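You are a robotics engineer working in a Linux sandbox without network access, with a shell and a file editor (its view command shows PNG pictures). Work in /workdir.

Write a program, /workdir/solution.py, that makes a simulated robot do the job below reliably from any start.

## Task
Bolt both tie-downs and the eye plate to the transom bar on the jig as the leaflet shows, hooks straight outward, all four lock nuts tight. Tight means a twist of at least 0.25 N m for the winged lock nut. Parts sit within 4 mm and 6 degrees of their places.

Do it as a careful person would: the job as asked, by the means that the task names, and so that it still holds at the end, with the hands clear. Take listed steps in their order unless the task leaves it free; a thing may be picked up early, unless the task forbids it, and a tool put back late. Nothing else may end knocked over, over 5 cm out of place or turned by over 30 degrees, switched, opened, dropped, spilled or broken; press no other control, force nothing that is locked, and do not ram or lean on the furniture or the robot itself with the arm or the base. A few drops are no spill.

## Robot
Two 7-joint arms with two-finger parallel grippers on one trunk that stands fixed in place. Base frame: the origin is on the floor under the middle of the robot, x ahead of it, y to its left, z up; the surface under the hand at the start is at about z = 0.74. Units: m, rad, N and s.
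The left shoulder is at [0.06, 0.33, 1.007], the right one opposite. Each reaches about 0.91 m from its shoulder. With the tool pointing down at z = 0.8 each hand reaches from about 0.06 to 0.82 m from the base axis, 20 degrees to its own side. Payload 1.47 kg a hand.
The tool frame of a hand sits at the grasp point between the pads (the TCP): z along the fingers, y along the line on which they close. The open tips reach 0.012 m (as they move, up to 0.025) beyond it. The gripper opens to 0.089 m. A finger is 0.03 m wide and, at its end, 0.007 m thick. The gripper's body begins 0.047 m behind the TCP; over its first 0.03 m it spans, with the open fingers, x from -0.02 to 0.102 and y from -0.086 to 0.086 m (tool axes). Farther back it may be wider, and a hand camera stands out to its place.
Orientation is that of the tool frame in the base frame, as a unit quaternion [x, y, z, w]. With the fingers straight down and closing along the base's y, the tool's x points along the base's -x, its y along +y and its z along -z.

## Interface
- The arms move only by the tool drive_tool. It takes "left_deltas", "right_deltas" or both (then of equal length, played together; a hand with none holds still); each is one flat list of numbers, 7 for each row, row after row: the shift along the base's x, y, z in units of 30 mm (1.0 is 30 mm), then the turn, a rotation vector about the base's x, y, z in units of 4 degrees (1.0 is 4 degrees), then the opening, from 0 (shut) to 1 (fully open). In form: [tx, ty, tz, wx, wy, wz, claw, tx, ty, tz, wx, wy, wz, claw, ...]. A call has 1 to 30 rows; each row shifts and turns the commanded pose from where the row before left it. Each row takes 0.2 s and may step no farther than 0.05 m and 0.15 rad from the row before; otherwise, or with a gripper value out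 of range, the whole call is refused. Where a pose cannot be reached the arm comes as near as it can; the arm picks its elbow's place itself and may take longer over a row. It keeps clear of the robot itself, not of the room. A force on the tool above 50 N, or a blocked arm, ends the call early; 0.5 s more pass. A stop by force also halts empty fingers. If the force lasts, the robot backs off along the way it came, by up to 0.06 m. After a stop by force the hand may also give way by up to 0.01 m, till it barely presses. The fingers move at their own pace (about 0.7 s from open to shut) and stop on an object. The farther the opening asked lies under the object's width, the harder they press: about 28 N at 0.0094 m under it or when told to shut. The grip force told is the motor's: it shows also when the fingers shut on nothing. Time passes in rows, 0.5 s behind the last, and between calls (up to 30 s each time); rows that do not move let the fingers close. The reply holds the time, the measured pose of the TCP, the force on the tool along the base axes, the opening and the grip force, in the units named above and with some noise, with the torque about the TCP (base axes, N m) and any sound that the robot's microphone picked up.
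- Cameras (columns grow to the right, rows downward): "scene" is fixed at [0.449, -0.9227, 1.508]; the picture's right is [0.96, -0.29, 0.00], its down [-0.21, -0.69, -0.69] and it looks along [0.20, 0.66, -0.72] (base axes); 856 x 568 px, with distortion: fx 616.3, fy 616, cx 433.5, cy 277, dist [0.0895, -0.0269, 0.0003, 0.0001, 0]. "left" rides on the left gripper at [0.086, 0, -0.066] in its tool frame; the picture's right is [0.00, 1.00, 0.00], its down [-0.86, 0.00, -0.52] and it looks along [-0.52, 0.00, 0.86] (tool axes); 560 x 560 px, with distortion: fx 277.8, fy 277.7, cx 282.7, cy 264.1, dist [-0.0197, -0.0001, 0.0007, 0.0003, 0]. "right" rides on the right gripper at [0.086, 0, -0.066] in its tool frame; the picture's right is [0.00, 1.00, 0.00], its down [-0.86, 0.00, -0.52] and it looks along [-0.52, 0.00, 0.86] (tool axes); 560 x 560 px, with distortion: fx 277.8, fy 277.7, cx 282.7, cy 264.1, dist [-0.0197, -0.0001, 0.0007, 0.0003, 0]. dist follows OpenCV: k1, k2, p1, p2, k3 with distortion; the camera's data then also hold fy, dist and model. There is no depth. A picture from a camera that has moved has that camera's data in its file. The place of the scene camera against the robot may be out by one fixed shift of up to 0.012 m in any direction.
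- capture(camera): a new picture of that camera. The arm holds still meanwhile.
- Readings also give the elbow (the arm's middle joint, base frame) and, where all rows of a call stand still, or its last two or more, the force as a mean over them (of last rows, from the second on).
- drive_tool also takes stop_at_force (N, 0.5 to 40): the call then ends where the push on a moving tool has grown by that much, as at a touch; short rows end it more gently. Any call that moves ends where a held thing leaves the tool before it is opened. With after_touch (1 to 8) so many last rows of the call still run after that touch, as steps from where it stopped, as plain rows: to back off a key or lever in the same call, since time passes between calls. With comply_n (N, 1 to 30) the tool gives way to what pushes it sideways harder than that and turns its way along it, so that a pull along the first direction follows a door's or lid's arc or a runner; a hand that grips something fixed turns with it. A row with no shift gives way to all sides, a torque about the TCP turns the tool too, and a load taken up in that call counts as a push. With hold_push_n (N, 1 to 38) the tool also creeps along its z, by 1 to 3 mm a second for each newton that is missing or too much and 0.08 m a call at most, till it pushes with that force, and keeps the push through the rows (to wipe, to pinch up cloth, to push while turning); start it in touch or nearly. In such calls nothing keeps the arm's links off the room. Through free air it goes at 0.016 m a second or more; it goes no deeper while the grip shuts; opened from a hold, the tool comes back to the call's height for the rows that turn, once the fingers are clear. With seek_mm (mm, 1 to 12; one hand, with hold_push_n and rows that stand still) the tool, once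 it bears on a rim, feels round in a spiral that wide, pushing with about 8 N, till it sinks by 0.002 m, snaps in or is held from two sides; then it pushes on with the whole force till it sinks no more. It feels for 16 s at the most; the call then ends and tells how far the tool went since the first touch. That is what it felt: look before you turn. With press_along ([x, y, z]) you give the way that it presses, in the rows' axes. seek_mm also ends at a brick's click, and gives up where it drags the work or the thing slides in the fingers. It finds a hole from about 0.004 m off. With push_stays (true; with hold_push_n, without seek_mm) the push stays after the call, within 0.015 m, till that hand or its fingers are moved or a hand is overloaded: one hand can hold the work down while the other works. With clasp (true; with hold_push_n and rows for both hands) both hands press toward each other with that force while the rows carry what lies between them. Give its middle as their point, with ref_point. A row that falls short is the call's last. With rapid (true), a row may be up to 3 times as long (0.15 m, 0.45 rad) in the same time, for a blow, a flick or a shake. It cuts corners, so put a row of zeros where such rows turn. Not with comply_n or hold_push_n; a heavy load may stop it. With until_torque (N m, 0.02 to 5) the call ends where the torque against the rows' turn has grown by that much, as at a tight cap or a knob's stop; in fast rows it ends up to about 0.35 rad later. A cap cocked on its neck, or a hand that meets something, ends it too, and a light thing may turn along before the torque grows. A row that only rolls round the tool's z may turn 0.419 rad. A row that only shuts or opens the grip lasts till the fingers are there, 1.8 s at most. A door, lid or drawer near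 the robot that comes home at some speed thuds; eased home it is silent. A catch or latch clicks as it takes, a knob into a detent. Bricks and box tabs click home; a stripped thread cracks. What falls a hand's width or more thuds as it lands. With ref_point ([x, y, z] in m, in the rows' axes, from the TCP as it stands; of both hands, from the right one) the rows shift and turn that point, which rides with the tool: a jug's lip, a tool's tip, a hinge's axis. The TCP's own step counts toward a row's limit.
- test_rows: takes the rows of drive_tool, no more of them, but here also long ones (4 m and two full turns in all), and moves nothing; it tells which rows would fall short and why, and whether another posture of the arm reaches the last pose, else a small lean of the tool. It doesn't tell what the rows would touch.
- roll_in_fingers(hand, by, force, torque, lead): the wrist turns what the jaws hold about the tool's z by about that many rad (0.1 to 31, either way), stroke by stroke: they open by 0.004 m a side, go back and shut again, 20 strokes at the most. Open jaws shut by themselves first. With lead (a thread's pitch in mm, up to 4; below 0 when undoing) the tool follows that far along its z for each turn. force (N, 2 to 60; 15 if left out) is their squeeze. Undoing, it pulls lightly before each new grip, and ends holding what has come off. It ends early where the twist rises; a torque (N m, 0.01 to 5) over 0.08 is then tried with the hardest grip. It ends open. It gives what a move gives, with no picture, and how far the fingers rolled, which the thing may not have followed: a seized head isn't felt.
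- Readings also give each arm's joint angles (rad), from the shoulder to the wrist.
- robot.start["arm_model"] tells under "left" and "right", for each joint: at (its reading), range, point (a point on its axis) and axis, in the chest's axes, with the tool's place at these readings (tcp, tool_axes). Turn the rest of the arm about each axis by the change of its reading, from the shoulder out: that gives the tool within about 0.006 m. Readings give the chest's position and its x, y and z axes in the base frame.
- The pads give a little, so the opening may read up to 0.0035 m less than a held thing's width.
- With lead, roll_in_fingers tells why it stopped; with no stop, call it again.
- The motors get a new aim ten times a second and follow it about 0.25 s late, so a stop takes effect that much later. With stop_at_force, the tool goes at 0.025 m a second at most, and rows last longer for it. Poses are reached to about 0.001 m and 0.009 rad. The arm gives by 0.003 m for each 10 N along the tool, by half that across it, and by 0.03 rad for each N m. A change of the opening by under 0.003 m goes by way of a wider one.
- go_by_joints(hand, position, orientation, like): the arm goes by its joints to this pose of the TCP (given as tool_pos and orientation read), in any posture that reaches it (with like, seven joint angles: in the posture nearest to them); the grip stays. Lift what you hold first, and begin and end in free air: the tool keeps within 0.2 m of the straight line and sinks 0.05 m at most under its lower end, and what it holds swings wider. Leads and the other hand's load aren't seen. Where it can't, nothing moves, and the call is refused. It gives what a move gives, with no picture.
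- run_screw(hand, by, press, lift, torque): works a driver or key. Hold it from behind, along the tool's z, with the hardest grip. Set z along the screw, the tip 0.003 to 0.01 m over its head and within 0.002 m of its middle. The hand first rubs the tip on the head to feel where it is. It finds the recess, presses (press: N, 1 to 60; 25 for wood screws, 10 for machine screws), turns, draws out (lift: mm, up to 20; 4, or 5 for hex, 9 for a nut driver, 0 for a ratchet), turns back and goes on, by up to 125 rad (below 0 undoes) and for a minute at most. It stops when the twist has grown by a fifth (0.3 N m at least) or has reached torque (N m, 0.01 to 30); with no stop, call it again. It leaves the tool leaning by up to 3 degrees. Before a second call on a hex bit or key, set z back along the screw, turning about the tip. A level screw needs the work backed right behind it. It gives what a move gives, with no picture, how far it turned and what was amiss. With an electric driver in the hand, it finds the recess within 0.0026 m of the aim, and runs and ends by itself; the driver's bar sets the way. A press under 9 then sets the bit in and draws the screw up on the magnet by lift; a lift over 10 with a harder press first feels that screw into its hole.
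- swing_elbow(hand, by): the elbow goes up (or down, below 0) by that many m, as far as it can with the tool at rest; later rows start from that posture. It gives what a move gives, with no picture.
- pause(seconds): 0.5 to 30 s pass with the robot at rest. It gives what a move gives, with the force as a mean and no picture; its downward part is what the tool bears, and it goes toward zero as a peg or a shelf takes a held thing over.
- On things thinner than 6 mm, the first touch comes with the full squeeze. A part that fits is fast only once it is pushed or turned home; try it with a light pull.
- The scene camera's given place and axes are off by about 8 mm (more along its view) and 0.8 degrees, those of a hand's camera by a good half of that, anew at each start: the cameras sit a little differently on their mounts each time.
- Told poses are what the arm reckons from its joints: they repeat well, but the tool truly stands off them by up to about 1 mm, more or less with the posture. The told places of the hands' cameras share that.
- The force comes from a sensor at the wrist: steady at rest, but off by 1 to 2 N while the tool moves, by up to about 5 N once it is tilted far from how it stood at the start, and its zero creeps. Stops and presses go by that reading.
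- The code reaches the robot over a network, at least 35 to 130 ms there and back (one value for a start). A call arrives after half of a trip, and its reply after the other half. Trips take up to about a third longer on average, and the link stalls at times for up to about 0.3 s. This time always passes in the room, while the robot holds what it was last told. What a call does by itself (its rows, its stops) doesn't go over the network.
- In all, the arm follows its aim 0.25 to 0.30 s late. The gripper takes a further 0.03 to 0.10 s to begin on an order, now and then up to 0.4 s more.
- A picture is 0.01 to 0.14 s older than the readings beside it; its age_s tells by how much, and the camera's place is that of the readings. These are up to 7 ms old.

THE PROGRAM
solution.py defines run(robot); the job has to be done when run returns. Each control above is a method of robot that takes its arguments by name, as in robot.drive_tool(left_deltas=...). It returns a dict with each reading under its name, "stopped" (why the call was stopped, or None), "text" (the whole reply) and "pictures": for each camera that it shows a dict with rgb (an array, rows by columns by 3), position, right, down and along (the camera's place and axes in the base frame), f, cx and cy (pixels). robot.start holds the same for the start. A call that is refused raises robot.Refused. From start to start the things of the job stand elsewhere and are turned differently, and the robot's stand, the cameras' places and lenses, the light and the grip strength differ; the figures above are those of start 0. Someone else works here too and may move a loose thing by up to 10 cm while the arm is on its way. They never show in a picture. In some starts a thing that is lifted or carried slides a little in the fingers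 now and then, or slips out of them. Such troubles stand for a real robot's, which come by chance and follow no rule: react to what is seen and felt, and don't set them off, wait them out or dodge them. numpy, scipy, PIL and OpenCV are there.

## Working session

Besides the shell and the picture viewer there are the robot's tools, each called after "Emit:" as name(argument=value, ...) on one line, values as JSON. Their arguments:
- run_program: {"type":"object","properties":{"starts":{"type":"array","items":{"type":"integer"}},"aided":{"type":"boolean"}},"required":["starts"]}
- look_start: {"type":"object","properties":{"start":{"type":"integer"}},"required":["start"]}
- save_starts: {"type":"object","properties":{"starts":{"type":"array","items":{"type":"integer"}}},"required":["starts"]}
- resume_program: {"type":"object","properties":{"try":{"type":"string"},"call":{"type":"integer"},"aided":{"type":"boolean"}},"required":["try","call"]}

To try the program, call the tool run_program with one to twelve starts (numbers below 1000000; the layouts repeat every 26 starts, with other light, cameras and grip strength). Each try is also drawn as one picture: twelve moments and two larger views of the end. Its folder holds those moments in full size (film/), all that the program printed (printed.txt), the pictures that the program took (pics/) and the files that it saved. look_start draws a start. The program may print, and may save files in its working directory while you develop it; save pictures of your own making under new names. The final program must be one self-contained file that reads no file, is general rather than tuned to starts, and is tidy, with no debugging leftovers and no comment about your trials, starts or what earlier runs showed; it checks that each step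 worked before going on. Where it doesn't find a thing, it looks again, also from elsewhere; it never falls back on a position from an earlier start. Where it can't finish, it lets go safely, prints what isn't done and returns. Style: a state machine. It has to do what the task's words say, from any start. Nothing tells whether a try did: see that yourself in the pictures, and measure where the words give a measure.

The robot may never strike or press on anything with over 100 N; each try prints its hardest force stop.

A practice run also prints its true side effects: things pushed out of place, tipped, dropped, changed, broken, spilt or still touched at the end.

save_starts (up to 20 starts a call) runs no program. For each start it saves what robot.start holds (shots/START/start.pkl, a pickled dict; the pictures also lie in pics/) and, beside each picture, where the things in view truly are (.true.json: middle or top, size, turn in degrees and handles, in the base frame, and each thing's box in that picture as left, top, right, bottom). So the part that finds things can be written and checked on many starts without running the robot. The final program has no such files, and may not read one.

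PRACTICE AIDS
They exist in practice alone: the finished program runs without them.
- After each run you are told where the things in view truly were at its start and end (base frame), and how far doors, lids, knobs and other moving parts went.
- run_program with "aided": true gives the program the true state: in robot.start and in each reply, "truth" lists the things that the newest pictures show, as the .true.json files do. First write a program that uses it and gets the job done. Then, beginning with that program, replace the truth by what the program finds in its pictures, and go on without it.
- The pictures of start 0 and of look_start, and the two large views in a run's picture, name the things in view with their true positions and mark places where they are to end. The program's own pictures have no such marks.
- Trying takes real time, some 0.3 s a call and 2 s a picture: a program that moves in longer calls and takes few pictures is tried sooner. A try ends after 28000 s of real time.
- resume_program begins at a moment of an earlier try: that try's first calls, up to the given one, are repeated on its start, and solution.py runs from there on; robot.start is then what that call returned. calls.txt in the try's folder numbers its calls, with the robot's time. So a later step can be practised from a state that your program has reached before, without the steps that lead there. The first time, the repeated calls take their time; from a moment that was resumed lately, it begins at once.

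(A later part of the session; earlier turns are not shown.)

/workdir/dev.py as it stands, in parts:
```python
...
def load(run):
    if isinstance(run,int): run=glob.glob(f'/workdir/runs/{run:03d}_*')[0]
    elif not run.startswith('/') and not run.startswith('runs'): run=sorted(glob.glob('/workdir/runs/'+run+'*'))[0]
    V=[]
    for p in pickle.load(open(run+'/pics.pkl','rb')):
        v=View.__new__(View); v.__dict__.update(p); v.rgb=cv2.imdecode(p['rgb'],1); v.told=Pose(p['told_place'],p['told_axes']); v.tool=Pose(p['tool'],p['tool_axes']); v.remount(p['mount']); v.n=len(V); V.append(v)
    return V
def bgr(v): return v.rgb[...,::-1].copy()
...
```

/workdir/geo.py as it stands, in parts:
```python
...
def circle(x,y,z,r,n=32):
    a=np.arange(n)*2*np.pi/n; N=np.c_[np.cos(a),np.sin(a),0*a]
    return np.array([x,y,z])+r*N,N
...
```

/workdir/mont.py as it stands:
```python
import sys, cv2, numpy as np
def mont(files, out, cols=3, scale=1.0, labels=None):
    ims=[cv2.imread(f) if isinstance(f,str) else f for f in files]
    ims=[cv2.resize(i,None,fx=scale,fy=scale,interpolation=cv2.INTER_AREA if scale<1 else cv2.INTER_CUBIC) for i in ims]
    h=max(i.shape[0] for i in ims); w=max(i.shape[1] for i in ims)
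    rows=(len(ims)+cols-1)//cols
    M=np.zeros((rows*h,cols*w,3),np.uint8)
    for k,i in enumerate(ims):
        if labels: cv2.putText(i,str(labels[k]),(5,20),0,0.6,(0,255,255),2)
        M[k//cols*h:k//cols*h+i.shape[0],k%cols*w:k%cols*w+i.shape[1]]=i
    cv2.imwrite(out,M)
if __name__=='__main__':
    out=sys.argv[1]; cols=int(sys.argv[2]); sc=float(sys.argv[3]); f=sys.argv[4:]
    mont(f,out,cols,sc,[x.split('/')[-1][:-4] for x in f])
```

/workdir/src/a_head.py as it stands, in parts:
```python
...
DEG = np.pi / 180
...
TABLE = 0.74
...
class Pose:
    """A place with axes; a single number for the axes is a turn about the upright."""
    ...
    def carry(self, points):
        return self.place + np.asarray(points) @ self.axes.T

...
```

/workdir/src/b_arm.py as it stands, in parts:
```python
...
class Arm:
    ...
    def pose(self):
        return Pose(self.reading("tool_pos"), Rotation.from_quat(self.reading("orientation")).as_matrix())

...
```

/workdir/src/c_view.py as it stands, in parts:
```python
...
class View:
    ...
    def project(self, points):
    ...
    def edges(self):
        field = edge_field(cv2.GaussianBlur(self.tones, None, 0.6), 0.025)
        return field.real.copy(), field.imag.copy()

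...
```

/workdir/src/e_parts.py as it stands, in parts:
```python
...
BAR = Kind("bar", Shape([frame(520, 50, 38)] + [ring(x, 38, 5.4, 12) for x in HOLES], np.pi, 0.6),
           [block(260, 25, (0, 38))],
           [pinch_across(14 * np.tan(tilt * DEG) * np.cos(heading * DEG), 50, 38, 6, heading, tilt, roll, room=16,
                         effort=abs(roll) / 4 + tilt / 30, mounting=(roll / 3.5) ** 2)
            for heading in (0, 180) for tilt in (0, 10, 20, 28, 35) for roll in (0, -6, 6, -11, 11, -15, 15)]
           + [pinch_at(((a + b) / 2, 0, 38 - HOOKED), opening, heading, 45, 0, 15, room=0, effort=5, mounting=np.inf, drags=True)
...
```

```bash
cd /workdir/runs; sed -n 440,468p 029_start152/log.txt | cut -c1-150;  grep -n "" 029_start152/calls.txt | sed -n 699,712p | cut -c1-200; echo; echo 133; grep -E -e "-----|hover|pinpoint" 029_start133/log.txt | sed -n 1,8p | cut -c1-170; grep -E -e "-----|hover" 029_start133/log.txt | grep -A1 " bar " | tail -4 | cut -c1-170; for s in 145 143 141 139 147 148 153 154 155; do grep -A1 -e "----- bar None" 029_start$s/log.txt | grep hover | cut -c1-130; done
```

```text
[688 1250s] stroke 4.12 False 0.02 0.00 11.60 [ 0.8  1.1 -0.8] 0.00
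[691 1258s] stroke 4.62 False 0.04 -0.01 12.00 [ 1.9  1.4 -1.3] 0.00
[694 1266s] stroke 5.12 False 0.04 -0.01 11.20 [ 1.2  1.2 -1. ] 0.00
[697 1276s] stroke 5.62 False 0.03 -0.00 11.60 [ 0.6  0.8 -0.7] 0.00
[700 1284s]   stopped: stopped in row 13 (right hand): the torque grew by the amount asked; the commanded pose is now the measured one
[700 1284s] stroke 5.83 True 0.15 -0.02 11.20 [ 1.   0.8 -0.5] 0.00
[701 1286s]   stopped: stopped in row 5 (right hand): the held thing left the tool; the commanded pose is now the measured one
[701 1286s] SETBACK TIGHTEN the part has slipped out of the fingers
[704 1289s] recover False (685.2 -186.2 814.0 y-30.0 t0.2) TRUE?
[707 1294s]   stopped: stopped in row 4 (right hand): the held thing left the tool; the commanded pose is now the measured one
[707 1294s] SETBACK RUN_DOWN the part has slipped out of the fingers
[710 1297s] recover False (685.2 -186.2 814.0 y-30.0 t0.2) TRUE?
[713 1305s]   stopped: stopped in row 4 (right hand): the held thing left the tool; the commanded pose is now the measured one
[713 1305s] SETBACK RUN_DOWN the part has slipped out of the fingers
[716 1308s] recover False (685.2 -186.2 814.0 y-30.0 t0.2) TRUE?
[719 1317s]   stopped: stopped in row 6 (right hand): the held thing left the tool; the commanded pose is now the measured one
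[719 1317s] SETBACK RUN_DOWN the part has slipped out of the fingers
[722 1320s] recover False (685.2 -186.2 814.0 y-30.0 t0.2) TRUE?
[725 1328s]   stopped: stopped in row 4 (right hand): the held thing left the tool; the commanded pose is now the measured one
[725 1328s] SETBACK RUN_DOWN the part has slipped out of the fingers
[728 1331s] recover False (685.2 -186.2 814.0 y-30.0 t0.2) TRUE?
[731 1339s]   stopped: stopped in row 4 (right hand): the held thing left the tool; the commanded pose is now the measured one
[731 1339s] SETBACK RUN_DOWN the part has slipped out of the fingers
[734 1342s] recover False (685.2 -186.2 814.0 y-30.0 t0.2) TRUE?
[737 1350s]   stopped: stopped in row 5 (right hand): the held thing left the tool; the commanded pose is now the measured one
[737 1350s] SETBACK RUN_DOWN the part has slipped out of the fingers
[740 1354s] recover False (685.2 -186.2 814.0 y-30.0 t0.2) TRUE?
[743 1362s]   stopped: stopped in row 5 (right hand): the held thing left the tool; the commanded pose is now the measured one
[743 1362s] SETBACK RUN_DOWN the part has slipped out of the fingers
699:699 1280.3 s drive_tool
700:700 1284.3 s drive_tool
701:701 1286.0 s drive_tool
702:702 1287.1 s drive_tool
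703:703 1288.8 s drive_tool
704:704 1288.9 s capture
705:705 1290.6 s drive_tool
706:706 1292.1 s drive_tool
707:707 1293.9 s drive_tool
708:708 1295.0 s drive_tool
709:709 1296.7 s drive_tool
710:710 1296.8 s capture
711:711 1302.1 s drive_tool
712:712 1303.5 s drive_tool

133
[34 63s] ----- eye plate None right (0.0 3.7 38.1 y-90.0 t20.0) 1.82 (652.0 -63.4 740.0 y89.9 t0.0)
[37 87s] hover (758.0 -379.8 740.0 y124.4 t0.0) (758.6 -379.7 740.0 y124.2 t0.0) 0.87 TRUE[-0.6  1.7  0.5] y0.8 t0
[47 106s] ----- bar None right (84.0 3.3 53.6 y-90.0 t45.0) 27.43 (812.0 -183.4 740.0 y84.9 t0.0)
[50 114s] hover (865.4 -193.7 740.0 y89.7 t0.0) (865.1 -195.1 740.0 y89.7 t0.0) 0.41 TRUE[-1.1  3.1  0. ] y0.3 t0
[58 133s] ----- bolt 3 left (2.2 3.8 60.1 y-120.0 t20.0) 0.00 (735.9 3.8 753.6 y89.9 t0.0)
[65 152s]   pinpoint [-0.06  0.28  0.  ] [ 0.11 -0.31  0.  ] 30 64
[65 152s] hover (569.4 57.4 746.0 y92.3 t0.0) (569.5 57.4 746.0 y92.3 t0.0) 0.82 TRUE[-0.5  0.6 -0.5] y-0.3 t0
[73 164s]   pinpoint [-0.6   0.95  0.  ] [0.01 0.01 0.  ] 32 62
[433 798s] ----- bar None right (-84.0 3.3 53.6 y-90.0 t45.0) 24.32 (780.0 -563.4 740.0 y89.7 t0.0)
[436 806s] hover (864.3 -194.2 740.0 y89.7 t0.0) (865.4 -193.6 740.0 y89.7 t0.0) 0.34 TRUE[-1.4  1.6  0. ] y0.3 t0
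[464 862s] ----- bar None right (-84.0 3.3 53.6 y-90.0 t45.0) 24.32 (780.0 -563.4 740.0 y89.6 t0.0)
[467 872s] hover (864.3 -194.3 740.0 y89.6 t0.0) (864.9 -193.5 740.0 y89.9 t0.0) 0.34 TRUE[-0.9  1.5  0. ] y0.1 t0
[50 121s] hover (850.1 -136.5 740.0 y91.3 t0.0) (849.9 -135.9 740.0 y91.2 t0.0) 0.64 TRUE[ 0.1 -0.1  0. ] y-0.2 t0
[59 149s] hover (813.7 -172.4 740.0 y85.4 t0.0) (822.1 -171.0 740.0 y90.7 t0.0) 0.93 TRUE[-0.1  1.   0. ] y0.3 t0
[37 91s] hover (839.8 -36.8 740.0 y102.8 t0.0) (839.8 -36.9 740.0 y102.9 t0.0) 0.88 TRUE[-0.8  0.9  0. ] y0.1 t0
[60 153s] hover (813.6 -125.8 740.0 y90.9 t0.0) (812.2 -128.8 740.0 y91.7 t0.0) 0.95 TRUE[-0.2  0.8  0. ] y0.3 t0
[76 178s] hover (837.8 -32.6 740.0 y92.5 t0.0) (839.2 -32.2 740.0 y92.4 t0.0) 0.77 TRUE[-1.2 -0.8  0. ] y-0.4 t0
[82 193s] hover (826.3 -60.4 740.0 y94.4 t0.0) (826.5 -60.7 740.0 y94.3 t0.0) 0.88 TRUE[-1.5 -0.3  0. ] y-0.3 t0
[52 128s] hover (841.5 -57.3 740.0 y92.3 t0.0) (841.8 -58.9 740.0 y92.2 t0.0) 0.70 TRUE[0.2 0.9 0. ] y-0.2 t0
[50 135s] hover (816.2 -65.3 740.0 y90.0 t0.0) (815.7 -64.9 740.0 y89.9 t0.0) 0.96 TRUE[-0.7 -0.1  0. ] y0.1 t0
[93 220s] hover (844.0 -87.7 740.0 y84.8 t0.0) (844.4 -88.0 740.0 y84.8 t0.0) 0.87 TRUE[-0.4  2.   0. ] y0.2 t0
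[70 158s] hover (911.9 -185.8 740.0 y86.8 t0.0) (912.1 -185.2 740.0 y86.9 t0.0) 0.68 TRUE[-1.1  0.2  0. ] y0.1 t0
[93 223s] hover (824.4 -245.2 740.0 y79.7 t0.0) (824.6 -244.6 740.0 y79.7 t0.0) 0.94 TRUE[-0.6 -0.4  0. ] y0.3 t0
[67 156s] hover (843.7 -92.7 740.0 y83.2 t0.0) (843.8 -93.5 740.0 y83.3 t0.0) 0.70 TRUE[-0.8  0.5  0. ] y-0.3 t0
```

```bash
cd /workdir/runs; echo 147; grep -E -e "-----|SETBACK|check |MISS|UNCONF|located|above" 029_start147/log.txt | head -90 | cut -c1-150 | awk 'NR<=200' | grep -v "wide washer (" | sed 's/  */ /g' | awk '/----- bolt 0/{p=1} p' | head -75
```

```text
147
[59 145s] ----- bolt 0 right (-0.8 4.3 60.1 y-80.0 t20.0) 0.00 (683.9 -234.4 753.6 y90.0 t0.0)
[80 186s] above True [0.08 0.29 6.4 ] TRUE[ 1.3 -0.9 -0.5] y8.8 t2
[84 191s] check bolt [1.42 3.3 0. ] 0.00 0.12 TRUE[-28.9 -22.6 -32.1] y4.0 t97
[86 194s] check bolt [-2.62 5.85 0. ] 0.00 0.31 TRUE[-28.9 -22.6 -32.1] y4.0 t97
[88 199s] check bolt [-4.73 1.95 0. ] 0.00 0.06 TRUE[-28.9 -22.6 -32.1] y4.0 t97
[88 199s] SETBACK CHECK_BOLT the bolt does not stand upright
[113 240s] check bolt [1.58 1.13 0. ] 0.00 0.12 TRUE[-28.9 -22.6 -32.1] y4.0 t97
[115 244s] check bolt [0.9 1.04 0. ] 0.00 0.62 TRUE[-28.9 -22.6 -32.1] y4.0 t97
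[115 244s] ----- bolt 1 right (-0.8 4.3 60.1 y-80.0 t20.0) 0.00 (683.8 -162.4 753.6 y90.0 t0.0)
[133 269s] above False [0.17 0.02 6.07] TRUE[ 1.2 -0.6 -0.2] y0.9 t1
[138 276s] check bolt [-0.47 0.16 0. ] 0.00 1.00 TRUE[ 1.2 -0.6 -0.1] y1.0 t0
[138 276s] ----- bolt 2 right (-1.5 4.1 60.1 y-70.0 t20.0) 0.00 (683.8 -66.4 753.6 y90.0 t0.0)
[157 303s] above False [-0.08 0.59 6.91] TRUE[ 1.6 -0.5 -0. ] y-0.2 t0
[162 309s] check bolt [-0.51 -0.24 0. ] 0.00 1.00 TRUE[ 1.2 -0.6 -0.1] y-0.0 t0
[162 309s] ----- bolt 3 right (-1.5 4.1 60.1 y-70.0 t20.0) 0.01 (683.7 5.6 753.6 y90.0 t0.0)
[180 334s] above False [ 0.28 -0.07 6.9 ] TRUE[ 1.3 -0.6 -2. ] y-1.1 t0
[185 341s] check bolt [-0.41 -0.23 0. ] 0.00 1.00 TRUE[ 1.3 -0.6 -0.1] y-1.0 t0
[185 341s] ----- wide washer 0 right (1.3 -0.2 23.9 y-10.0 t20.0) 0.18 (683.9 -234.4 759.8 y10.0 t0.0)
[206 371s] above False [ 0.43 0.14 58.7 ] TRUE[-0.3 -0.8 0.5] y1.2 t1
[211 381s] check bolt [ 1.51 -5.31 0. ] 0.00 0.50 TRUE[-28.9 -22.6 -32.1] y4.0 t97
[213 384s] check bolt [-2.95 -5.02 0. ] 0.00 0.75 TRUE[-28.9 -22.6 -32.1] y4.0 t97
[215 389s] check bolt [-4.53 2.72 0. ] 0.00 0.06 TRUE[-28.9 -22.6 -32.1] y4.0 t97
[215 389s] SETBACK CHECK_BOLT the bolt does not stand upright
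[240 430s] check bolt [ 1.52 -3.65 0. ] 0.00 0.50 TRUE[-28.9 -22.6 -32.1] y4.0 t97
[242 434s] check bolt [-4.6 4.82 0. ] 0.00 0.44 TRUE[-28.9 -22.6 -32.1] y4.0 t97
[244 439s] check bolt [-1.38 -3.32 0. ] 0.00 0.19 TRUE[-28.9 -22.6 -32.1] y4.0 t97
[244 439s] SETBACK CHECK_BOLT the bolt does not stand upright
[269 481s] check bolt [ 1.14 -3.84 0. ] 0.00 0.69 TRUE[-28.9 -22.6 -32.1] y4.0 t97
[271 484s] check bolt [-3.78 -5.47 0. ] 0.00 0.56 TRUE[-28.9 -22.6 -32.1] y4.0 t97
[274 490s] check bolt [-3.61 5.85 0. ] 0.00 0.12 TRUE[-28.9 -22.6 -32.1] y4.0 t97
[276 494s] check wide washer [-1. 0.4 0. ] 0.00 0.96 TRUE[ 0.1 -0.6 -0.8] y9.0 t0
[276 494s] ----- wide washer 1 right (1.3 -0.2 23.9 y-10.0 t20.0) 0.20 (683.8 -162.4 759.8 y10.0 t0.0)
[294 522s] above False [ 0.06 0.37 58.3 ] TRUE[-0.5 -0.2 -0.1] y0.8 t0
[299 532s] check bolt [-0.16 -0.28 0. ] 0.00 1.00 TRUE[ 1.2 -0.6 -0.1] y-0.0 t0
[301 534s] check wide washer [ 0.79 -0.56 0. ] 0.00 0.96 TRUE[ 2.6 -0.8 0.2] y9.0 t0
[301 534s] ----- wide washer 3 left (0.9 -1.0 23.9 y-50.0 t20.0) 0.47 (683.7 5.6 759.8 y40.0 t0.0)
[319 562s] above False [ 0.15 0.24 58.19] TRUE[ 1.1 -0.4 1. ] y3.8 t1
[324 573s] check bolt [ 0.68 -1.3 0. ] 0.00 0.62 TRUE[ 1.3 -0.6 -0.1] y-1.0 t0
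[326 575s] check wide washer [0.6 0.32 0. ] 0.00 0.78 TRUE[1.3 0.8 0.2] y3.0 t0
[326 575s] ----- wide washer 2 left (0.9 -1.0 23.9 y-50.0 t20.0) 0.51 (683.8 -66.4 759.8 y40.0 t0.0)
[345 602s] above False [-0.31 0.11 58.5 ] TRUE[ 0.6 0.1 -0.3] y4.8 t1
[351 614s] check bolt [ 0.43 -1.54 0. ] 0.00 0.81 TRUE[ 1.2 -0.6 -0.1] y-0.0 t0
[353 616s] check wide washer [-0.94 0.62 0. ] 0.00 0.96 TRUE[-0.7 1.2 0.2] y2.0 t0
[355 619s] check bolt [ 0.96 -1.17 0. ] 0.00 0.94 TRUE[ 1.3 -0.6 -0.1] y-1.0 t0
[357 621s] check bolt [ 0.53 -1.61 0. ] 0.00 1.00 TRUE[ 1.2 -0.6 -0.1] y-0.0 t0
[361 630s] check bolt [ 0.02 -0.32 0. ] 0.00 1.00 TRUE[ 1.2 -0.6 -0.1] y-0.0 t0
[363 632s] check bolt [ 1.43 -3.72 0. ] 0.00 0.62 TRUE[-28.9 -22.6 -32.1] y4.0 t97
[379 665s] ----- bar 0 right (-2.5 1.1 35.7 y2.2 t20.8) 6.50 (683.8 -114.4 761.8 y90.0 t0.0)
[395 699s] above False [-0.25 -0.17 56.64] TRUE[ 0.6 -1. -0.4] y-0.3 t1
[401 711s] check bar [ 0.29 -0.34 0. ] 0.68 0.70 TRUE[ 1.4 -1.2 1.2] y1.0 t0
[401 711s] ----- eye plate 0 right (0.0 3.7 38.1 y-90.0 t20.0) 0.10 (683.8 -114.4 799.8 y90.0 t0.0)
[419 738s] above False [-0.09 -0.48 18.03] TRUE[-0.2 -0.9 -0.3] y0.1 t1
[425 747s] check eye plate [-0.71 0.57 0. ] -0.18 0.79 TRUE[ 0.7 -0.2 0.7] y-0.0 t0
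[425 747s] ----- tie-down 1 left (93.0 0.0 31.6 y180.0 t0.0) 1.11 (683.7 5.6 799.8 y90.0 t0.0)
[444 785s] above False [-0.11 -0.09 19.74] TRUE[-0.6 -0.8 0.2] y0.0 t1
[450 794s] check tie-down [-0.06 -1.11 0. ] 0.19 0.90 TRUE[-0.6 -1. -0.8] y-0.0 t0
[464 822s] ----- tie-down None right (91.0 0.0 33.9 y0.0 t10.0) 3.33 (699.1 -498.1 740.0 y-95.0 t0.0)
[478 854s] ----- tie-down 0 right (93.0 0.0 31.6 y180.0 t0.0) 1.97 (683.9 -234.4 799.8 y-90.0 t0.0)
[501 892s] above False [-0.18 -0.33 18.03] TRUE[ 0.1 -0.4 -0. ] y-0.2 t0
[507 901s] check tie-down [-0.39 -0.67 0. ] 0.05 0.83 TRUE[ 1.1 -0.6 0.2] y-0.0 t0
[507 901s] ----- gold washer 2 left (-1.2 -0.2 24.2 y-170.0 t20.0) 2.87 (683.8 -66.4 802.8 y140.0 t0.0)
[528 936s] above False [-0.43 -0.28 15.3 ] TRUE[ 0.1 -0.7 -0.1] y-0.8 t2
[533 943s] check gold washer [ 0.16 -0.52 0. ] 0.00 0.72 TRUE[-0.4 -0. 0.2] y-5.0 t0
[533 943s] ----- gold washer 3 left (-1.1 -0.4 24.2 y-160.0 t20.0) 2.82 (683.7 5.6 802.8 y130.0 t0.0)
[550 969s] above False [ 0.2 -0.46 15.59] TRUE[-0.6 -0. -0.4] y3.0 t1
[555 976s] check gold washer [ 0.74 -0.65 0. ] 0.00 0.70 TRUE[0.6 0.5 0.2] y2.0 t0
[555 976s] ----- gold washer 0 right (-0.8 -0.9 24.2 y-130.0 t20.0) 2.99 (683.9 -234.4 802.8 y140.0 t0.0)
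[573 1005s] above False [ 0.05 0.09 16.11] TRUE[ 0. -0.1 -0.9] y-4.0 t4
[578 1012s] check gold washer [-0.39 0.3 0. ] 0.00 0.71 TRUE[ 0.1 -0. 0.2] y-4.0 t0
[578 1012s] ----- gold washer 1 right (-0.6 -1.1 24.2 y-120.0 t20.0) 3.09 (683.8 -162.4 802.8 y140.0 t0.0)
[594 1036s] above False [-0.06 0.3 16.1 ] TRUE[ 0. -0.9 0.1] y8.2 t1
[599 1043s] check gold washer [ 3.31 -0.62 0. ] 0.00 0.32 TRUE[ 1. -0.6 0.2] y5.0 t0
[601 1046s] check gold washer [-0.68 1.02 0. ] 0.00 0.66 TRUE[ 1. -0.6 0.2] y5.0 t0
[601 1046s] ----- wing nut 0 right (0.0 0.0 29.5 y180.0 t0.0) 1.00 (683.9 -234.4 804.8 y-130.0 t0.0)
[606 1060s] SETBACK APPROACH the wing nut is not where it was seen
```

```bash
cd /workdir/runs; sed -n '/----- bolt 0/,/SETBACK/p' 029_start147/log.txt | head -32 | cut -c1-190; echo 154; sed -n '/SETBACK/,$p' 029_start154/log.txt | grep -v -e candidate -e stage -e pinpoint| head -48 | cut -c1-190; cat ../src/dbg.py | head -50 | cut -c1-200
```

```text
[59 145s] ----- bolt 0 right (-0.8 4.3 60.1 y-80.0 t20.0) 0.00 (683.9 -234.4 753.6 y90.0 t0.0)
[61 159s] resync [ 1.83 -2.07  1.59] [ 0.02 -0.08 -0.03]
[65 165s]   pinpoint [-1.36  1.1   0.  ] [ 0.04 -0.09  0.  ] 33 70
[65 165s] hover (567.3 -59.8 746.0 y109.4 t0.0) (566.0 -58.8 746.0 y109.4 t0.0) 0.86 TRUE[ 2.  -0.2 -0.5] y-0.4 t0
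[68 171s] down [-0.34  0.23  0.04]
[69 172s] grip 9.20 9.50 [ 0.3  0.4 -0.2] 25.2
[71 174s] lifted 9.20 TRUE[ 1.2  0.1 -0.2] y0.4 t0
[73 178s]   pinpoint [-0.3   0.04  0.  ] [-0.02  0.05  0.  ] 32 62
[73 178s] seat [-0.32  0.09  0.  ] 0.97
[75 182s]   stage 5.00 [-0.83 -0.26  0.88] [-0.23  0.18 -0.18]
[76 183s]   stage 2.50 [ 0.18  0.94 -0.39] [ 0.24 -0.03 -0.09]
[77 184s]   stage 0.00 [ 0.08 -1.25  0.12] [-0.41 -0.31 -0.22]
[78 185s]   stage -0.20 [0.27 0.72 0.41] [ 0.28 -0.02  0.38]
[80 186s] above True [0.08 0.29 6.4 ] TRUE[ 1.3 -0.9 -0.5] y8.8 t2
[84 191s] check bolt [1.42 3.3  0.  ] 0.00 0.12 TRUE[-28.9 -22.6 -32.1] y4.0 t97
[86 194s] check bolt [-2.62  5.85  0.  ] 0.00 0.31 TRUE[-28.9 -22.6 -32.1] y4.0 t97
[88 199s] check bolt [-4.73  1.95  0.  ] 0.00 0.06 TRUE[-28.9 -22.6 -32.1] y4.0 t97
[88 199s] SETBACK CHECK_BOLT the bolt does not stand upright
154
[43 94s] SETBACK PICK the eye plate is not in the fingers
[46 96s] recover False (708.0 -463.5 765.7 y21.2 t0.1) TRUE[  2.   -3.5 -25.2] y-0.2 t0
[54 110s] found eye plate (708.0 -463.5 765.7 y21.2 t0.1) (709.2 -467.9 740.0 y21.2 t0.0) 0.91
[54 110s] located eye plate (708.0 -463.5 765.7 y21.2 t0.1) (709.2 -467.9 740.0 y21.2 t0.0) 0 TRUE[0.8 0.9 0.5] y-0.2 t0
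[54 110s] ----- eye plate None right (0.0 0.0 36.3 y0.0 t0.0) 0.94 (695.0 -568.2 740.0 y21.2 t0.0)
[57 130s] hover (709.2 -467.9 740.0 y21.2 t0.0) (709.2 -468.0 740.0 y21.2 t0.0) 1.00 TRUE[0.8 1.  0.5] y-0.2 t0
[60 135s] down [ 0.4  -0.88  0.64]
[61 136s] grip 35.20 36.00 [0.1 0.4 0.3] 27.7
[61 136s] way out [0. 0. 0.]
[63 138s] lifted 35.20 TRUE[0.4 1.8 0.3] y-0.4 t0
[65 145s] set down (695.3 -569.0 739.8 y21.2 t0.1) [ 0.4 -0.1  0.1]
[67 148s] ----- bar None right (-84.0 3.3 53.6 y-90.0 t45.0) 28.39 (807.0 -248.2 740.0 y86.8 t0.0)
[70 158s] hover (911.9 -185.8 740.0 y86.8 t0.0) (912.1 -185.2 740.0 y86.9 t0.0) 0.68 TRUE[-1.1  0.2  0. ] y0.1 t0
[74 165s] hooked [ 0.71 -0.03 -4.46] [-2.2 -0.5  3.6]
[76 172s] dragged (811.6 -247.8 740.0 y87.1 t0.0) (807.0 -248.2 740.0 y86.8 t0.0) [3.2 0.8 8.5]
[77 174s] ----- bar None right (-1.3 3.9 39.0 y2.6 t18.0) 7.18 (783.0 -408.2 740.0 y-0.1 t0.0)
[78 181s] askew [ 0.05  0.8  -0.14  1.68 -0.53 -0.13  0.6 ] (799.2 -333.3 824.6 y-3.2 t44.9) (807.7 -248.9 822.8 y89.7 t18.0)
[82 191s] hover (811.6 -247.8 740.0 y87.1 t0.0) (816.9 -244.3 740.0 y83.3 t0.0) 0.28 TRUE[ 7.1 -0.7  0. ] y-3.3 t0
[82 191s] SETBACK APPROACH the bar is not where it was seen
[90 211s] found bar (811.6 -247.8 740.0 y87.1 t0.0) (824.4 -245.2 740.0 y79.7 t0.0) 0.80
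[90 211s] located bar (811.6 -247.8 740.0 y87.1 t0.0) (824.4 -245.2 740.0 y79.7 t0.0) 0 TRUE[-0.4  0.2  0. ] y0.3 t0
[90 211s] ----- bar None right (-2.4 4.0 40.6 y5.4 t24.8) 7.48 (783.0 -408.2 740.0 y-0.1 t0.0)
[93 223s] hover (824.4 -245.2 740.0 y79.7 t0.0) (824.6 -244.6 740.0 y79.7 t0.0) 0.94 TRUE[-0.6 -0.4  0. ] y0.3 t0
[96 228s] down [ 0.61 -0.84  0.17]
[97 229s] grip 55.20 54.58 [0.7 0.8 0.1] 28.6
[97 229s] way out [0. 0. 0.]
[99 231s] lifted 51.90 TRUE[-1.9  0.2  1.5] y0.5 t7
[100 237s] resync [-1.37 -1.77  1.63] [ 0.08 -0.03  0.29]
[102 242s] set down (783.2 -408.3 741.4 y0.1 t0.2) [ 0.2 -0.1 -2.7]
[104 245s] ----- bolt 0 right (-0.8 4.3 60.1 y-80.0 t20.0) 0.02 (734.7 -285.7 753.6 y89.9 t0.0)
[107 254s] hover (572.7 -120.4 746.0 y88.0 t0.0) (573.0 -120.0 746.0 y88.0 t0.0) 0.90 TRUE[-1.   0.  -0.5] y-0.0 t0
[110 260s] down [-0.14  0.65  0.34]
[111 260s] grip 9.20 9.50 [-0.2  0.1  0. ] 27.7
[113 262s] lifted 9.20 TRUE[-0.1  0.2  0.2] y-0.0 t0
[115 266s] seat [0.5  0.11 0.  ] 1.00
[120 272s] above False [-0.09 -0.27  6.89] TRUE[-0.1  0.8  0. ] y2.8 t0
[121 275s] touch [ 0.01 -0.07  0.59] 0.00 [-0.1  0.   0.5]
[125 279s] check bolt [0.23 0.02 0.  ] 0.00 0.88 TRUE[ 0.3  0.7 -0.1] y3.1 t0
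[125 279s] ----- bolt 1 right (-1.5 4.1 60.1 y-70.0 t20.0) 0.02 (734.8 -213.7 753.6 y89.9 t0.0)
[128 283s] hover (574.1 -78.4 746.0 y88.0 t0.0) (574.4 -78.0 746.0 y88.0 t0.0) 0.90 TRUE[-0.4  0.  -0.5] y-0.0 t0
[131 288s] down [ 0.29 -0.03 -0.06]
[132 289s] grip 9.20 9.50 [0.  0.  0.3] 28.1
[134 291s] lifted 9.20 TRUE[-0.1  0.5  0.2] y-0.2 t0
[135 294s]   stopped: stopped in row 15 (right hand): the held thing left the tool; the commanded pose is now the measured one
[135 294s]   SOUND ['heard: thud']
[135 294s] SETBACK ALIGN the part has slipped out of the fingers
[138 297s] recover False (701.7 -225.8 795.8 y90.0 t0.2) TRUE[ 33.3 -59.2 -42.3] y3.0 t0
[143 312s] resync [ 0.83  2.25 -1.42] [-0.21  0.12  0.29]


# ======================= dev harness
import pickle, time, io, base64, traceback
np.set_printoptions(precision=2,suppress=True,linewidth=200)
PICS=[]; STATES=[]; TAG=['']; CALLS=[0]; T0=time.time(); LINK=[None]; LOG=[]
def dbg(*a,show=False):
    s=f'[{CALLS[0]} {LINK[0].now["time_s"]:.0f}s] '+' '.join(f'{x:.2f}' if isinstance(x,(float,np.floating)) else str(x) for x in a)
    LOG.append(s)
    if show: print(s)
def pz(p): return f'({p.place[0]*1e3:.1f} {p.place[1]*1e3:.1f} {p.place[2]*1e3:.1f} y{p.yaw/DEG:.1f} t{np.arccos(min(1,abs(p.axes[2,2])))/DEG:.1f})'
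def tru(name='',near=None):
    T=[t for t in (LINK[0].truth or []) if name in t['name']]
    if near is not None: T=sorted(T,key=lambda t:np.linalg.norm(np.array(t['centre'])-near))[:1]
    return [(t['centre'],t['yaw'],t['tilt'],t.get('foot_top_z')) for t in T]
STOP=[None]
NAMES={BOLT:('bolt',31.5),WIDE:('wide',1),GOLD:('small gold',1),BAR:('bar',19),EYE:('eye',20.5),TIE:('tie-down',31),NUT:('nut',11)}
def err(K,pose,arm=None):
    if not LINK[0].truth: return ''
    if arm: arm.picture()
    c=pose.carry(np.array([90 if K is TIE else 0,0,NAMES[K][1]])*MM); t=tru(NAMES[K][0],c)
    return f'TRUE{np.round((np.array(t[0][0])-c)/MM,1)} y{wrap(t[0][1]*DEG-pose.yaw,np.pi)/DEG:.1f} t{t[0][2]}' if t else 'TRUE?'
_picture=Arm.picture
def _pic(self):
    v=_picture(self); v.side=self.side; v.tag=TAG[0]; v.t=self.link.now['time_s']; v.q=self.reading('joint angles'); v.n=len(PICS)
    PICS.append({k:getattr(v,k) for k in ['lens','dist','width','side','tag','t','q']}|dict(rgb=cv2.imencode('.png',v.rgb)[1],mount=self.mount.copy(),
        told_axes=v.told.axes,told_place=v.told.place,tool=v.tool.place,tool_axes=v.tool.axes,call=CALLS[0],truth=self.link.truth))
    return v
Arm.picture=_pic
_call=Link.call
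Link.truth=None
def _c(self,control,**a):
    CALLS[0]+=1; r=_call(self,control,**a)
    if 'truth' in r: self.truth=r['truth']['things'] if isinstance(r['truth'],dict) else r['truth']
    self.last=r
    if r.get('stopped') and 'as much as was asked' not in r['stopped']: dbg('  stopped:',r['stopped'])
    snd=[l for l in r.get('text','').split('\n') if 'sound' in l.lower() or 'heard' in l.lower()]
    if snd: dbg('  SOUND',snd)
    return r
Link.call=_c
def checkpoint(job,label):
    TAG[0]=(job.plan.thing.kind.name+' ' if job.plan.thing else '')+label.lower()
def dev_run(robot,main):
    LINK[0]=link=Link(robot)
    job=Job(link)
    try: main(job)
    except Exception: print(traceback.format_exc()[-900:])
    finally:
        pickle.dump(PICS,open('pics.pkl','wb')); open('log.txt','w').write('\n'.join(LOG)+'\n')
        print('real',round(time.time()-T0),'sim',link.now['time_s'],'calls',CALLS[0],'pics',len(PICS))
```

```bash
cd /workdir; cat src/c_view.py | sed -n 1,175p; grep -n "def \|^class " src/d_find.py; grep -n "def " dev.py
```

```text
# ---------------------------------------------------------------- pictures


def told_pose(picture):
    axes = np.array([picture["right"], picture["down"], picture["along"]]).T
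    return Pose(picture["position"], Rotation.from_matrix(axes).as_matrix())


def edge_field(tones, faint=0.035):
    """Edges as complex numbers: the strength up to 1, at twice the edge's angle from the first axis."""
    slope = (cv2.Sobel(tones, cv2.CV_32F, 1, 0) - 1j * cv2.Sobel(tones, cv2.CV_32F, 0, 1)) / 8
    return (slope ** 2).sum(2) / ((np.abs(slope) ** 2).sum(2) + faint ** 2)


class View:
    """A picture of a hand's camera with its geometry."""

    def __init__(self, picture, mount, camera, width):
        self.rgb = picture["rgb"]
        self.lens = np.array([[picture["f"], 0, picture["cx"]],
                              [0, picture.get("fy", picture["f"]), picture["cy"]], [0, 0, 1.0]])
        self.dist = np.array(picture.get("dist", np.zeros(5)), float)
        self.told = told_pose(picture)
        self.tool, self.width = self.told @ camera.inverse, width
        self.remount(mount)

    def remount(self, mount):
        """Corrects the told pose by the camera's shift and turn on its mount."""
        self.place = self.told.carry(mount[:3])
        self.axes = self.told.axes @ turn(mount[3:])

    def project(self, points):
        local = (np.asarray(points) - self.place) @ self.axes
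        depth = np.maximum(local[..., 2], 1e-3)
        x, y = local[..., 0] / depth, local[..., 1] / depth
        r2 = np.minimum(x * x + y * y, 4.0)
        k1, k2, p1, p2, k3 = self.dist
        gain = 1 + r2 * (k1 + r2 * (k2 + r2 * k3))
        u = x * gain + 2 * p1 * x * y + p2 * (r2 + 2 * x * x)
        v = y * gain + p1 * (r2 + 2 * y * y) + 2 * p2 * x * y
        return np.stack([u * self.lens[0, 0] + self.lens[0, 2], v * self.lens[1, 1] + self.lens[1, 2]], -1)

    def on_level(self, pixels, z):
        """Where the rays of these pixels meet the level z."""
        flat = cv2.undistortPoints(np.asarray(pixels, float).reshape(-1, 1, 2), self.lens, self.dist)[:, 0]
        rays = np.c_[flat, np.ones(len(flat))] @ self.axes.T
        return self.place + rays * ((z - self.place[2]) / rays[:, 2])[:, None]

    @cached_property
    def colours(self):
        return cv2.GaussianBlur(self.rgb.astype(np.float32) / 255, None, 0.6)

    @cached_property
    def tones(self):
        return np.log(self.colours + 0.12)

    @cached_property
    def edges(self):
        field = edge_field(cv2.GaussianBlur(self.tones, None, 0.6), 0.025)
        return field.real.copy(), field.imag.copy()

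    @staticmethod
    def sample(image, pixels):
        return cv2.remap(image, np.asarray(pixels, np.float32), None, cv2.INTER_LINEAR)

    def sees(self, points):
        """Which points the gripper does not hide: those clear of it, and those between its pads."""
        x, y, z = self.tool.inverse.carry(points).T
        held = (np.abs(y) < self.width / 2 - 0.5 * MM) & (np.abs(x) < 0.025) & (np.abs(z) < 0.03)
        return held | (self.sample(self.clear, self.project(points)[:, None])[:, 0] > 0)

    def showing(self, edges, pose):
        """Those of the edges, given in the frame of the pose, that the gripper does not hide."""
        return edges[self.sees(pose.carry(edges[:, :3]))] if len(edges) else edges

    def tone(self, points):
        """How light these points are in blue, which tells steel from wood; not a number where most are hidden."""
        seen = self.sees(points)
        if seen.mean() < 0.6:
            return np.nan
        return np.median(self.sample(self.tones, self.project(points[seen])[:, None])[..., 2])

    @cached_property
    def clear(self):
        """1 where the picture shows the room, 0 where it shows the gripper."""
        mask = np.zeros(self.rgb.shape[:2], np.uint8)
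        mask[3:-3, 3:-3] = 1
        gap, tip = self.width / 2, tip_reach(self.width)
        pieces = [[(gap - 0.001, tip + 0.001), (gap + 0.008, tip + 0.001), (gap - 0.001, tip - 0.06),
                   (gap + 0.008, tip - 0.06)],
                  [(gap, tip - 0.016), (gap + 0.014, tip - 0.016), (gap, tip - 0.06), (gap + 0.03, tip - 0.045)],
                  [(gap, tip - 0.05), (gap + 0.032, tip - 0.043), (0.0, -0.09), (0.07, -0.08)]]
        solids = [[(x, side * y, z) for x in (-0.018, 0.018) for y, z in piece]
                  for piece in pieces for side in (-1, 1)]
        solids.append([(x, y, z) for x in (-0.03, 0.037) for y in (-0.05, 0.05) for z in (-0.085, -0.045)])
        for solid in solids:
            corners = self.project(self.tool.carry(solid))
            cv2.fillConvexPoly(mask, cv2.convexHull(np.clip(corners, -5000, 5000).astype(np.int32)), 0)
        return cv2.erode(mask, np.ones((5, 5), np.uint8))

    def from_above(self, image, corner, shape, pitch, z):
        """The image laid on the level z (rows along x, columns along y), and where it is valid."""
        x, y = np.meshgrid(np.arange(shape[0]) * pitch, np.arange(shape[1]) * pitch, indexing="ij")
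        pixels = self.project(np.stack([x + corner[0], y + corner[1], np.full(shape, z)], -1)).astype(np.float32)
        return (cv2.remap(image, pixels, None, cv2.INTER_LINEAR),
                cv2.remap(self.clear, pixels, None, cv2.INTER_NEAREST))


def bench_matches(views, middle, search):
    """Pairs of pixels that show the same spot of the bench's grain, for each pair of views."""
    pitch, half, size = MM, 18, 500
    corner = np.asarray(middle[:2]) - size * pitch / 2
    grains, valids = [], []
    for view in views:
        light = np.log(view.rgb.astype(np.float32).mean(2) + 10)
        flat, valid = view.from_above(light, corner, (size, size), pitch, TABLE)
        grain = cv2.GaussianBlur(flat, None, 1.4) - cv2.GaussianBlur(flat, None, 5)
        plain = (cv2.GaussianBlur(np.abs(grain), None, 2) < 0.05).astype(np.uint8) & valid
        grains.append(np.clip(grain, -0.05, 0.05))
        valids.append(cv2.erode(plain, np.ones((2 * half + 3, 2 * half + 3), np.uint8)))
    matches = []
    spots = range(half + search, size - half - search, 16)
    for first, second in combinations(range(len(views)), 2):
        pairs = []
        for i, j in product(spots, spots):
            if not (valids[first][i, j] and valids[second][i, j]):
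                continue
            wide = half + search
            score = cv2.matchTemplate(grains[second][i - wide:i + wide + 1, j - wide:j + wide + 1],
                                      grains[first][i - half:i + half + 1, j - half:j + half + 1],
                                      cv2.TM_CCOEFF_NORMED)
            a, b = np.unravel_index(score.argmax(), score.shape)
            if score[a, b] > 0.5 and 0 < min(a, b) and max(a, b) < 2 * search:
                pairs.append([(i, j), (i + a - search + crest(*score[a - 1:a + 2, b]),
                                       j + b - search + crest(*score[a, b - 1:b + 2]))])
        if len(pairs) >= 5:
            spots_seen = np.dstack([corner + np.array(pairs) * pitch, np.full((len(pairs), 2), TABLE)])
            matches.append((views[first], views[first].project(spots_seen[:, 0]),
                            views[second], views[second].project(spots_seen[:, 1])))
    return matches


def crest(before, at, after):
    """Where the parabola through three samples peaks, in steps from the middle one."""
    return np.clip(0.5 * (before - after) / np.minimum(before - 2 * at + after, -1e-9), -1, 1)


def solve_mount(views, middle):
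    """How the camera sits on its mount: so that all views agree on the bench's grain.

    Returns the mount and how many matches it explains.
    """
    scale = np.array([5 * MM] * 3 + [0.5 * DEG] * 3)
    mount, matches = np.zeros(6), []

    def misses(trial, matches):
        for view in views:
            view.remount(trial)
        return [(a.on_level(in_a, TABLE) - b.on_level(in_b, TABLE))[:, :2] / MM for a, in_a, b, in_b in matches]

    def residuals(trial, matches):
        weighted = [miss.ravel() * 0.25 / (match[0].place[2] - TABLE)
                    for miss, match in zip(misses(trial, matches), matches)]
        return np.concatenate(weighted + [0.3 * trial / scale])

    for search, softness in ((26, 3.0), (8, 1.0), (4, 0.6)):
        misses(mount, matches)
        matches = bench_matches(views, middle, search)
        mount = least_squares(residuals, mount, args=(matches,), loss="cauchy", f_scale=softness, x_scale=scale).x
        agreeing = sum(int((np.hypot(*miss.T) < 1.5).sum()) for miss in misses(mount, matches))
    return mount, agreeing


6:def ring(x, z, radius, count=20, arc=(0, 360)):
12:def stroke(start, end, count):
19:def outline(corners):
23:def frame(length, width, z, corner=2.0):
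30:def carried(pose, edges):
34:def row_of_four(pitch):
38:class Shape:
44:    def __init__(self, edges, period, least, contrasts=()):
49:    def laid(self, pose):
57:    def looks_right(self, views, pose):
66:def sweep(views, shape, middle, reach, feet, obstacles):
75:    def spectrum(z):
102:def agreement(view, points, ways, shifts=np.zeros(3)):
110:def find_edges(view, points, ways, reach):
128:def fit(views, edges, pose, freedom, reaches=(4, 2, 1.5), about=None):
140:    def posed(change):
145:    def placed(change):
149:    def misses(change, found):
163:def sight(view, edges, pose, freedom, about=None):
185:def on_level(shift, angle=0.0):
2:def dbg(*a,**k): pass
7:def load(run):
14:def bgr(v): return v.rgb[...,::-1].copy()
15:def truth(i):
20:def survey(i,tags=('survey',)):
25:def ortho(v,c,yaw,L,W,res,z):
29:def grid(im,res,step=0.01):
35:def pz(p): return f'({p.place[0]*1e3:.1f} {p.place[1]*1e3:.1f} {p.place[2]*1e3:.1f} y{p.yaw/DEG:.1f} t{np.arccos(min(1,abs(p.axes[2,2])))/DEG:.1f})'
36:def crop(v,c,half=60,scale=4,marks=()):
43:    def __init__(s,i=0): s.now=pickle.load(open(f'/workdir/shots/{i}/start.pkl','rb'))
44:def bench(i):
48:def fake_arms(): L=FakeLink(); return [Arm(L,'left'),Arm(L,'right')]
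49:def tr(v,name,near):
52:def chart(B,extra=(),label='',k=600):
58:def surveys():
66:        def get(d=d):
73:def drop_case(f):
```

```bash
cd /workdir/runs; sed -n '/SETBACK ALIGN/,$p' 029_start154/log.txt | grep -v -e candidate -e stage -e pinpoint -e found -e "way out" -e resync| head -44 | cut -c1-150; echo 139; sed -n '/SETBACK ALIGN/,$p' 029_start139/log.txt | grep -v -e candidate -e stage -e pinpoint -e found -e "way out" -e resync| head -14 | cut -c1-150; cat 029_*/log.txt 028_*/log.txt | grep "check bolt" | grep -v "t9[0-9]" | awk '{for(i=1;i<=NF;i++) if($i ~ /^TRUE/) {print $(i-1); break}}' | sort | uniq -c | paste -sd' '
```

```text
[135 294s] SETBACK ALIGN the part has slipped out of the fingers
[138 297s] recover False (701.7 -225.8 795.8 y90.0 t0.2) TRUE[ 33.3 -59.2 -42.3] y3.0 t0
[147 317s]   nook (573.4 -77.4 746.0 y88.0 t0.0) 0.00
[147 317s] located bolt (701.7 -225.8 795.8 y90.0 t0.2) (685.8 -184.2 754.3 y-147.3 t87.0) 2 TRUE[0.7 0.2 0.3] y-89.7 t90
[163 350s] ----- bolt None right (-22.2 0.0 41.7 y180.0 t77.0) 20.87 (617.4 -314.8 748.0 y-31.9 t88.0)
[169 366s] down [-0.07  0.22  1.64]
[171 368s] grip 9.20 9.50 [-0.1  0.1  0.1] 28.1
[173 370s] lifted 9.20 TRUE[0.2 1.3 0.4] y88.2 t90
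[175 379s] set down (617.6 -314.6 748.5 y-41.9 t88.0) [-0.4 -0.1 -0.2]
[185 395s] located bolt (617.6 -314.6 740.0 y-41.9 t0.0) (618.0 -315.0 748.3 y147.3 t87.0) 2 TRUE[ 1.5  1.  -0.7] y88.7 t93
[185 395s] ----- bolt None right (-22.2 0.0 41.7 y180.0 t77.0) 17.56 (628.6 -310.7 748.0 y-43.5 t88.0)
[192 416s] down [-0.46 -0.01 -0.46]
[194 418s] grip 9.20 9.50 [-0.2 -0.2  0.2] 28.0
[196 420s] lifted 9.20 TRUE[ 0.4  0.3 -1. ] y87.5 t93
[198 425s] set down (628.1 -311.4 747.7 y-47.2 t88.0) [-0.2  0.   0.2]
[209 442s] located bolt (628.1 -311.4 740.0 y-47.2 t0.0) (629.5 -312.4 747.9 y-43.6 t82.0) 1 TRUE[-0.1  0.9 -6.3] y89.6 t93
[209 442s] ----- bolt None right (-20.6 0.0 47.3 y0.0 t72.0) 3.67 (862.3 -247.6 740.3 y-43.2 t2.0)
[215 461s] down [-0.36 -0.58  0.46]
[216 462s] grip 0.00 9.50 [0.7 0.1 1.7] 22.1
[216 462s] SETBACK PICK the fingers did not close on the bolt
[219 465s] recover False (629.5 -312.4 747.9 y-43.6 t82.0) TRUE[-0.1 -0.1 -6.3] y88.6 t93
[227 479s] located bolt (629.5 -312.4 747.9 y-43.6 t82.0) (627.4 -312.4 748.3 y140.0 t87.0) 2 TRUE[ 0.5 -1.4 -0.7] y85.0 t93
[227 479s] ----- bolt None right (-22.2 0.0 41.7 y180.0 t77.0) 17.59 (628.5 -310.8 748.0 y-43.2 t88.0)
[233 498s] down [ 0.11 -0.35 -0.36]
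[235 500s] grip 9.20 9.50 [0.1 0.3 0. ] 27.6
[237 502s] lifted 9.20 TRUE[ 1.1 -0.7 -1.3] y88.9 t93
[239 507s] set down (628.9 -310.4 747.7 y-47.2 t87.8) [ 0.1 -0.1 -0.1]
[249 522s] located bolt (628.9 -310.4 740.0 y-47.2 t0.0) (629.7 -310.8 748.3 y136.4 t87.0) 2 TRUE[ 0.5 -0.5 -0.7] y89.6 t93
[249 522s] ----- bolt None right (-22.2 0.0 41.7 y180.0 t77.0) 17.61 (628.4 -310.8 748.0 y-43.1 t88.0)
[257 545s] down [ 0.05 -0.11 -0.36]
[259 547s] grip 9.20 9.50 [-0.1  0.4  0. ] 27.8
[261 549s] lifted 9.20 TRUE[ 0.6 -0.1 -0.7] y-89.5 t93
[263 553s] set down (629.1 -311.2 747.7 y-38.4 t87.9) [-0.3  0.1  0.1]
[273 569s] located bolt (629.1 -311.2 740.0 y-38.4 t0.0) (629.9 -311.6 748.3 y136.4 t87.0) 2 TRUE[ 0.3  0.3 -0.7] y89.6 t93
[273 569s] ----- bolt None right (-22.2 0.0 41.7 y180.0 t77.0) 17.61 (628.5 -310.8 748.0 y-43.2 t88.0)
[281 592s] down [ 0.05 -0.38 -0.26]
[283 594s] grip 9.20 9.50 [-0.2  0.4  0.1] 28.0
[285 596s] lifted 9.20 TRUE[-0.1  0.4 -0.8] y89.1 t93
[287 601s] set down (628.3 -310.9 747.7 y-48.5 t87.8) [-0.3  0.1  0.1]
[291 605s] askew [ 0.93  0.65 -1.05  1.76  0.47  1.    0.93] (634.8 -326.2 893.2 y-68.4 t10.0) (597.4 -311.9 890.9 y1.9 t28.0)
[299 622s] located bolt (628.3 -310.9 740.0 y-48.5 t0.0) (629.8 -311.9 747.9 y-43.6 t82.0) 1 TRUE[-0.3  0.4 -6.3] y89.6 t93
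[299 622s] ----- bolt None right (-20.6 0.0 47.3 y0.0 t72.0) 3.69 (862.3 -247.6 740.3 y-43.2 t2.0)
[306 642s] down [ 0.53 -0.22  0.16]
[307 643s] grip 0.00 9.50 [0.5 0.6 2.3] 21.8
139
[168 326s] SETBACK ALIGN the part has slipped out of the fingers
[171 329s] recover False (660.9 34.6 804.6 y89.9 t0.5) TRUE[ 24.4 -51.5 -51.1] y-1.9 t0
[180 350s]   nook (541.4 113.2 746.0 y83.2 t0.0) 0.06
[180 350s] located bolt (660.9 34.6 804.6 y89.9 t0.5) (504.1 -77.7 748.3 y-140.0 t87.0) 2 TRUE[-0.2  0.5 -0.7] y89.0 t93
[197 390s] ----- bolt None right (-23.1 0.0 31.6 y0.0 t73.0) 5.05 (780.5 -228.0 740.4 y74.6 t3.0)
[203 408s] down [-0.21  0.23 -1.07]
[205 410s] grip 9.30 9.50 [0.2 0.2 0. ] 27.8
[207 412s] lifted 9.30 TRUE[-0.8 -0.1 -1.4] y87.8 t93
[210 423s] set down (781.0 -227.9 740.6 y74.7 t3.1) [0.5 0.1 0.5]
[212 427s] askew [-0.72  1.35  1.05  1.2   0.26  0.9  -1.78] (775.3 -247.6 848.3 y74.5 t69.9) (789.1 -243.0 893.1 y-61.9 t10.0)
[222 452s] located bolt (781.0 -227.9 740.0 y74.7 t0.0) (782.2 -226.5 740.0 y75.4 t0.0) 0 TRUE[-1.2  0.5 -0.5] y-61.4 t0
[222 452s] ----- bolt 3 right (-2.2 3.8 60.1 y-60.0 t20.0) 0.01 (685.9 54.8 753.6 y90.0 t0.0)
[225 464s] hover (782.2 -226.5 740.0 y75.4 t0.0) (781.8 -226.6 740.0 y75.7 t0.0) 0.83 TRUE[-0.8  0.6 -0.5] y-61.7 t0
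[228 470s] down [-0.23 -0.56  0.54]
      1 0.31       4 0.44      10 0.50      11 0.56      15 0.62      22 0.69      16 0.75      19 0.81      30 0.88      30 0.94      64 1.00
```

```bash
cd /workdir; export OMP_NUM_THREADS=1; sed -n 36,42p dev.py; sed -n 7,13p dev.py; cat > t.py <<'E'
from dev import *
V=load('029_start133')
vs=[v for v in V if v.tag=='bar approach']
ims=[]
for v in (vs[0],vs[-1]):
    im=bgr(v); pose=Pose((0.8643,-0.1922,TABLE),90*DEG)
    for p in v.project(pose.carry(BAR.shape.edges[:,:3])): cv2.circle(im,tuple(int(x) for x in p),1,(0,0,255),-1)
    ims.append(im)
cv2.imwrite('view/a.png',np.hstack(ims))
E
python3 t.py
```

```text
def crop(v,c,half=60,scale=4,marks=()):
    u=v.project(np.asarray(c,float)); x0,y0=np.round(u).astype(int)-half
    im=cv2.resize(cv2.getRectSubPix(bgr(v),(2*half+1,2*half+1),(float(x0+half),float(y0+half))),None,fx=scale,fy=scale,interpolation=cv2.INTER_CUBIC)
    for P,col in zip(marks,[(0,0,255),(0,255,0),(255,255,0),(255,0,255)]):
        for q in v.project(P): cv2.circle(im,tuple(np.round(((q-[x0,y0])+0.5)*scale-0.5).astype(int)),1,col,-1)
    return im
class FakeLink:
def load(run):
    if isinstance(run,int): run=glob.glob(f'/workdir/runs/{run:03d}_*')[0]
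    elif not run.startswith('/') and not run.startswith('runs'): run=sorted(glob.glob('/workdir/runs/'+run+'*'))[0]
    V=[]
    for p in pickle.load(open(run+'/pics.pkl','rb')):
        v=View.__new__(View); v.__dict__.update(p); v.rgb=cv2.imdecode(p['rgb'],1); v.told=Pose(p['told_place'],p['told_axes']); v.tool=Pose(p['tool'],p['tool_axes']); v.remount(p['mount']); v.n=len(V); V.append(v)
    return V
```

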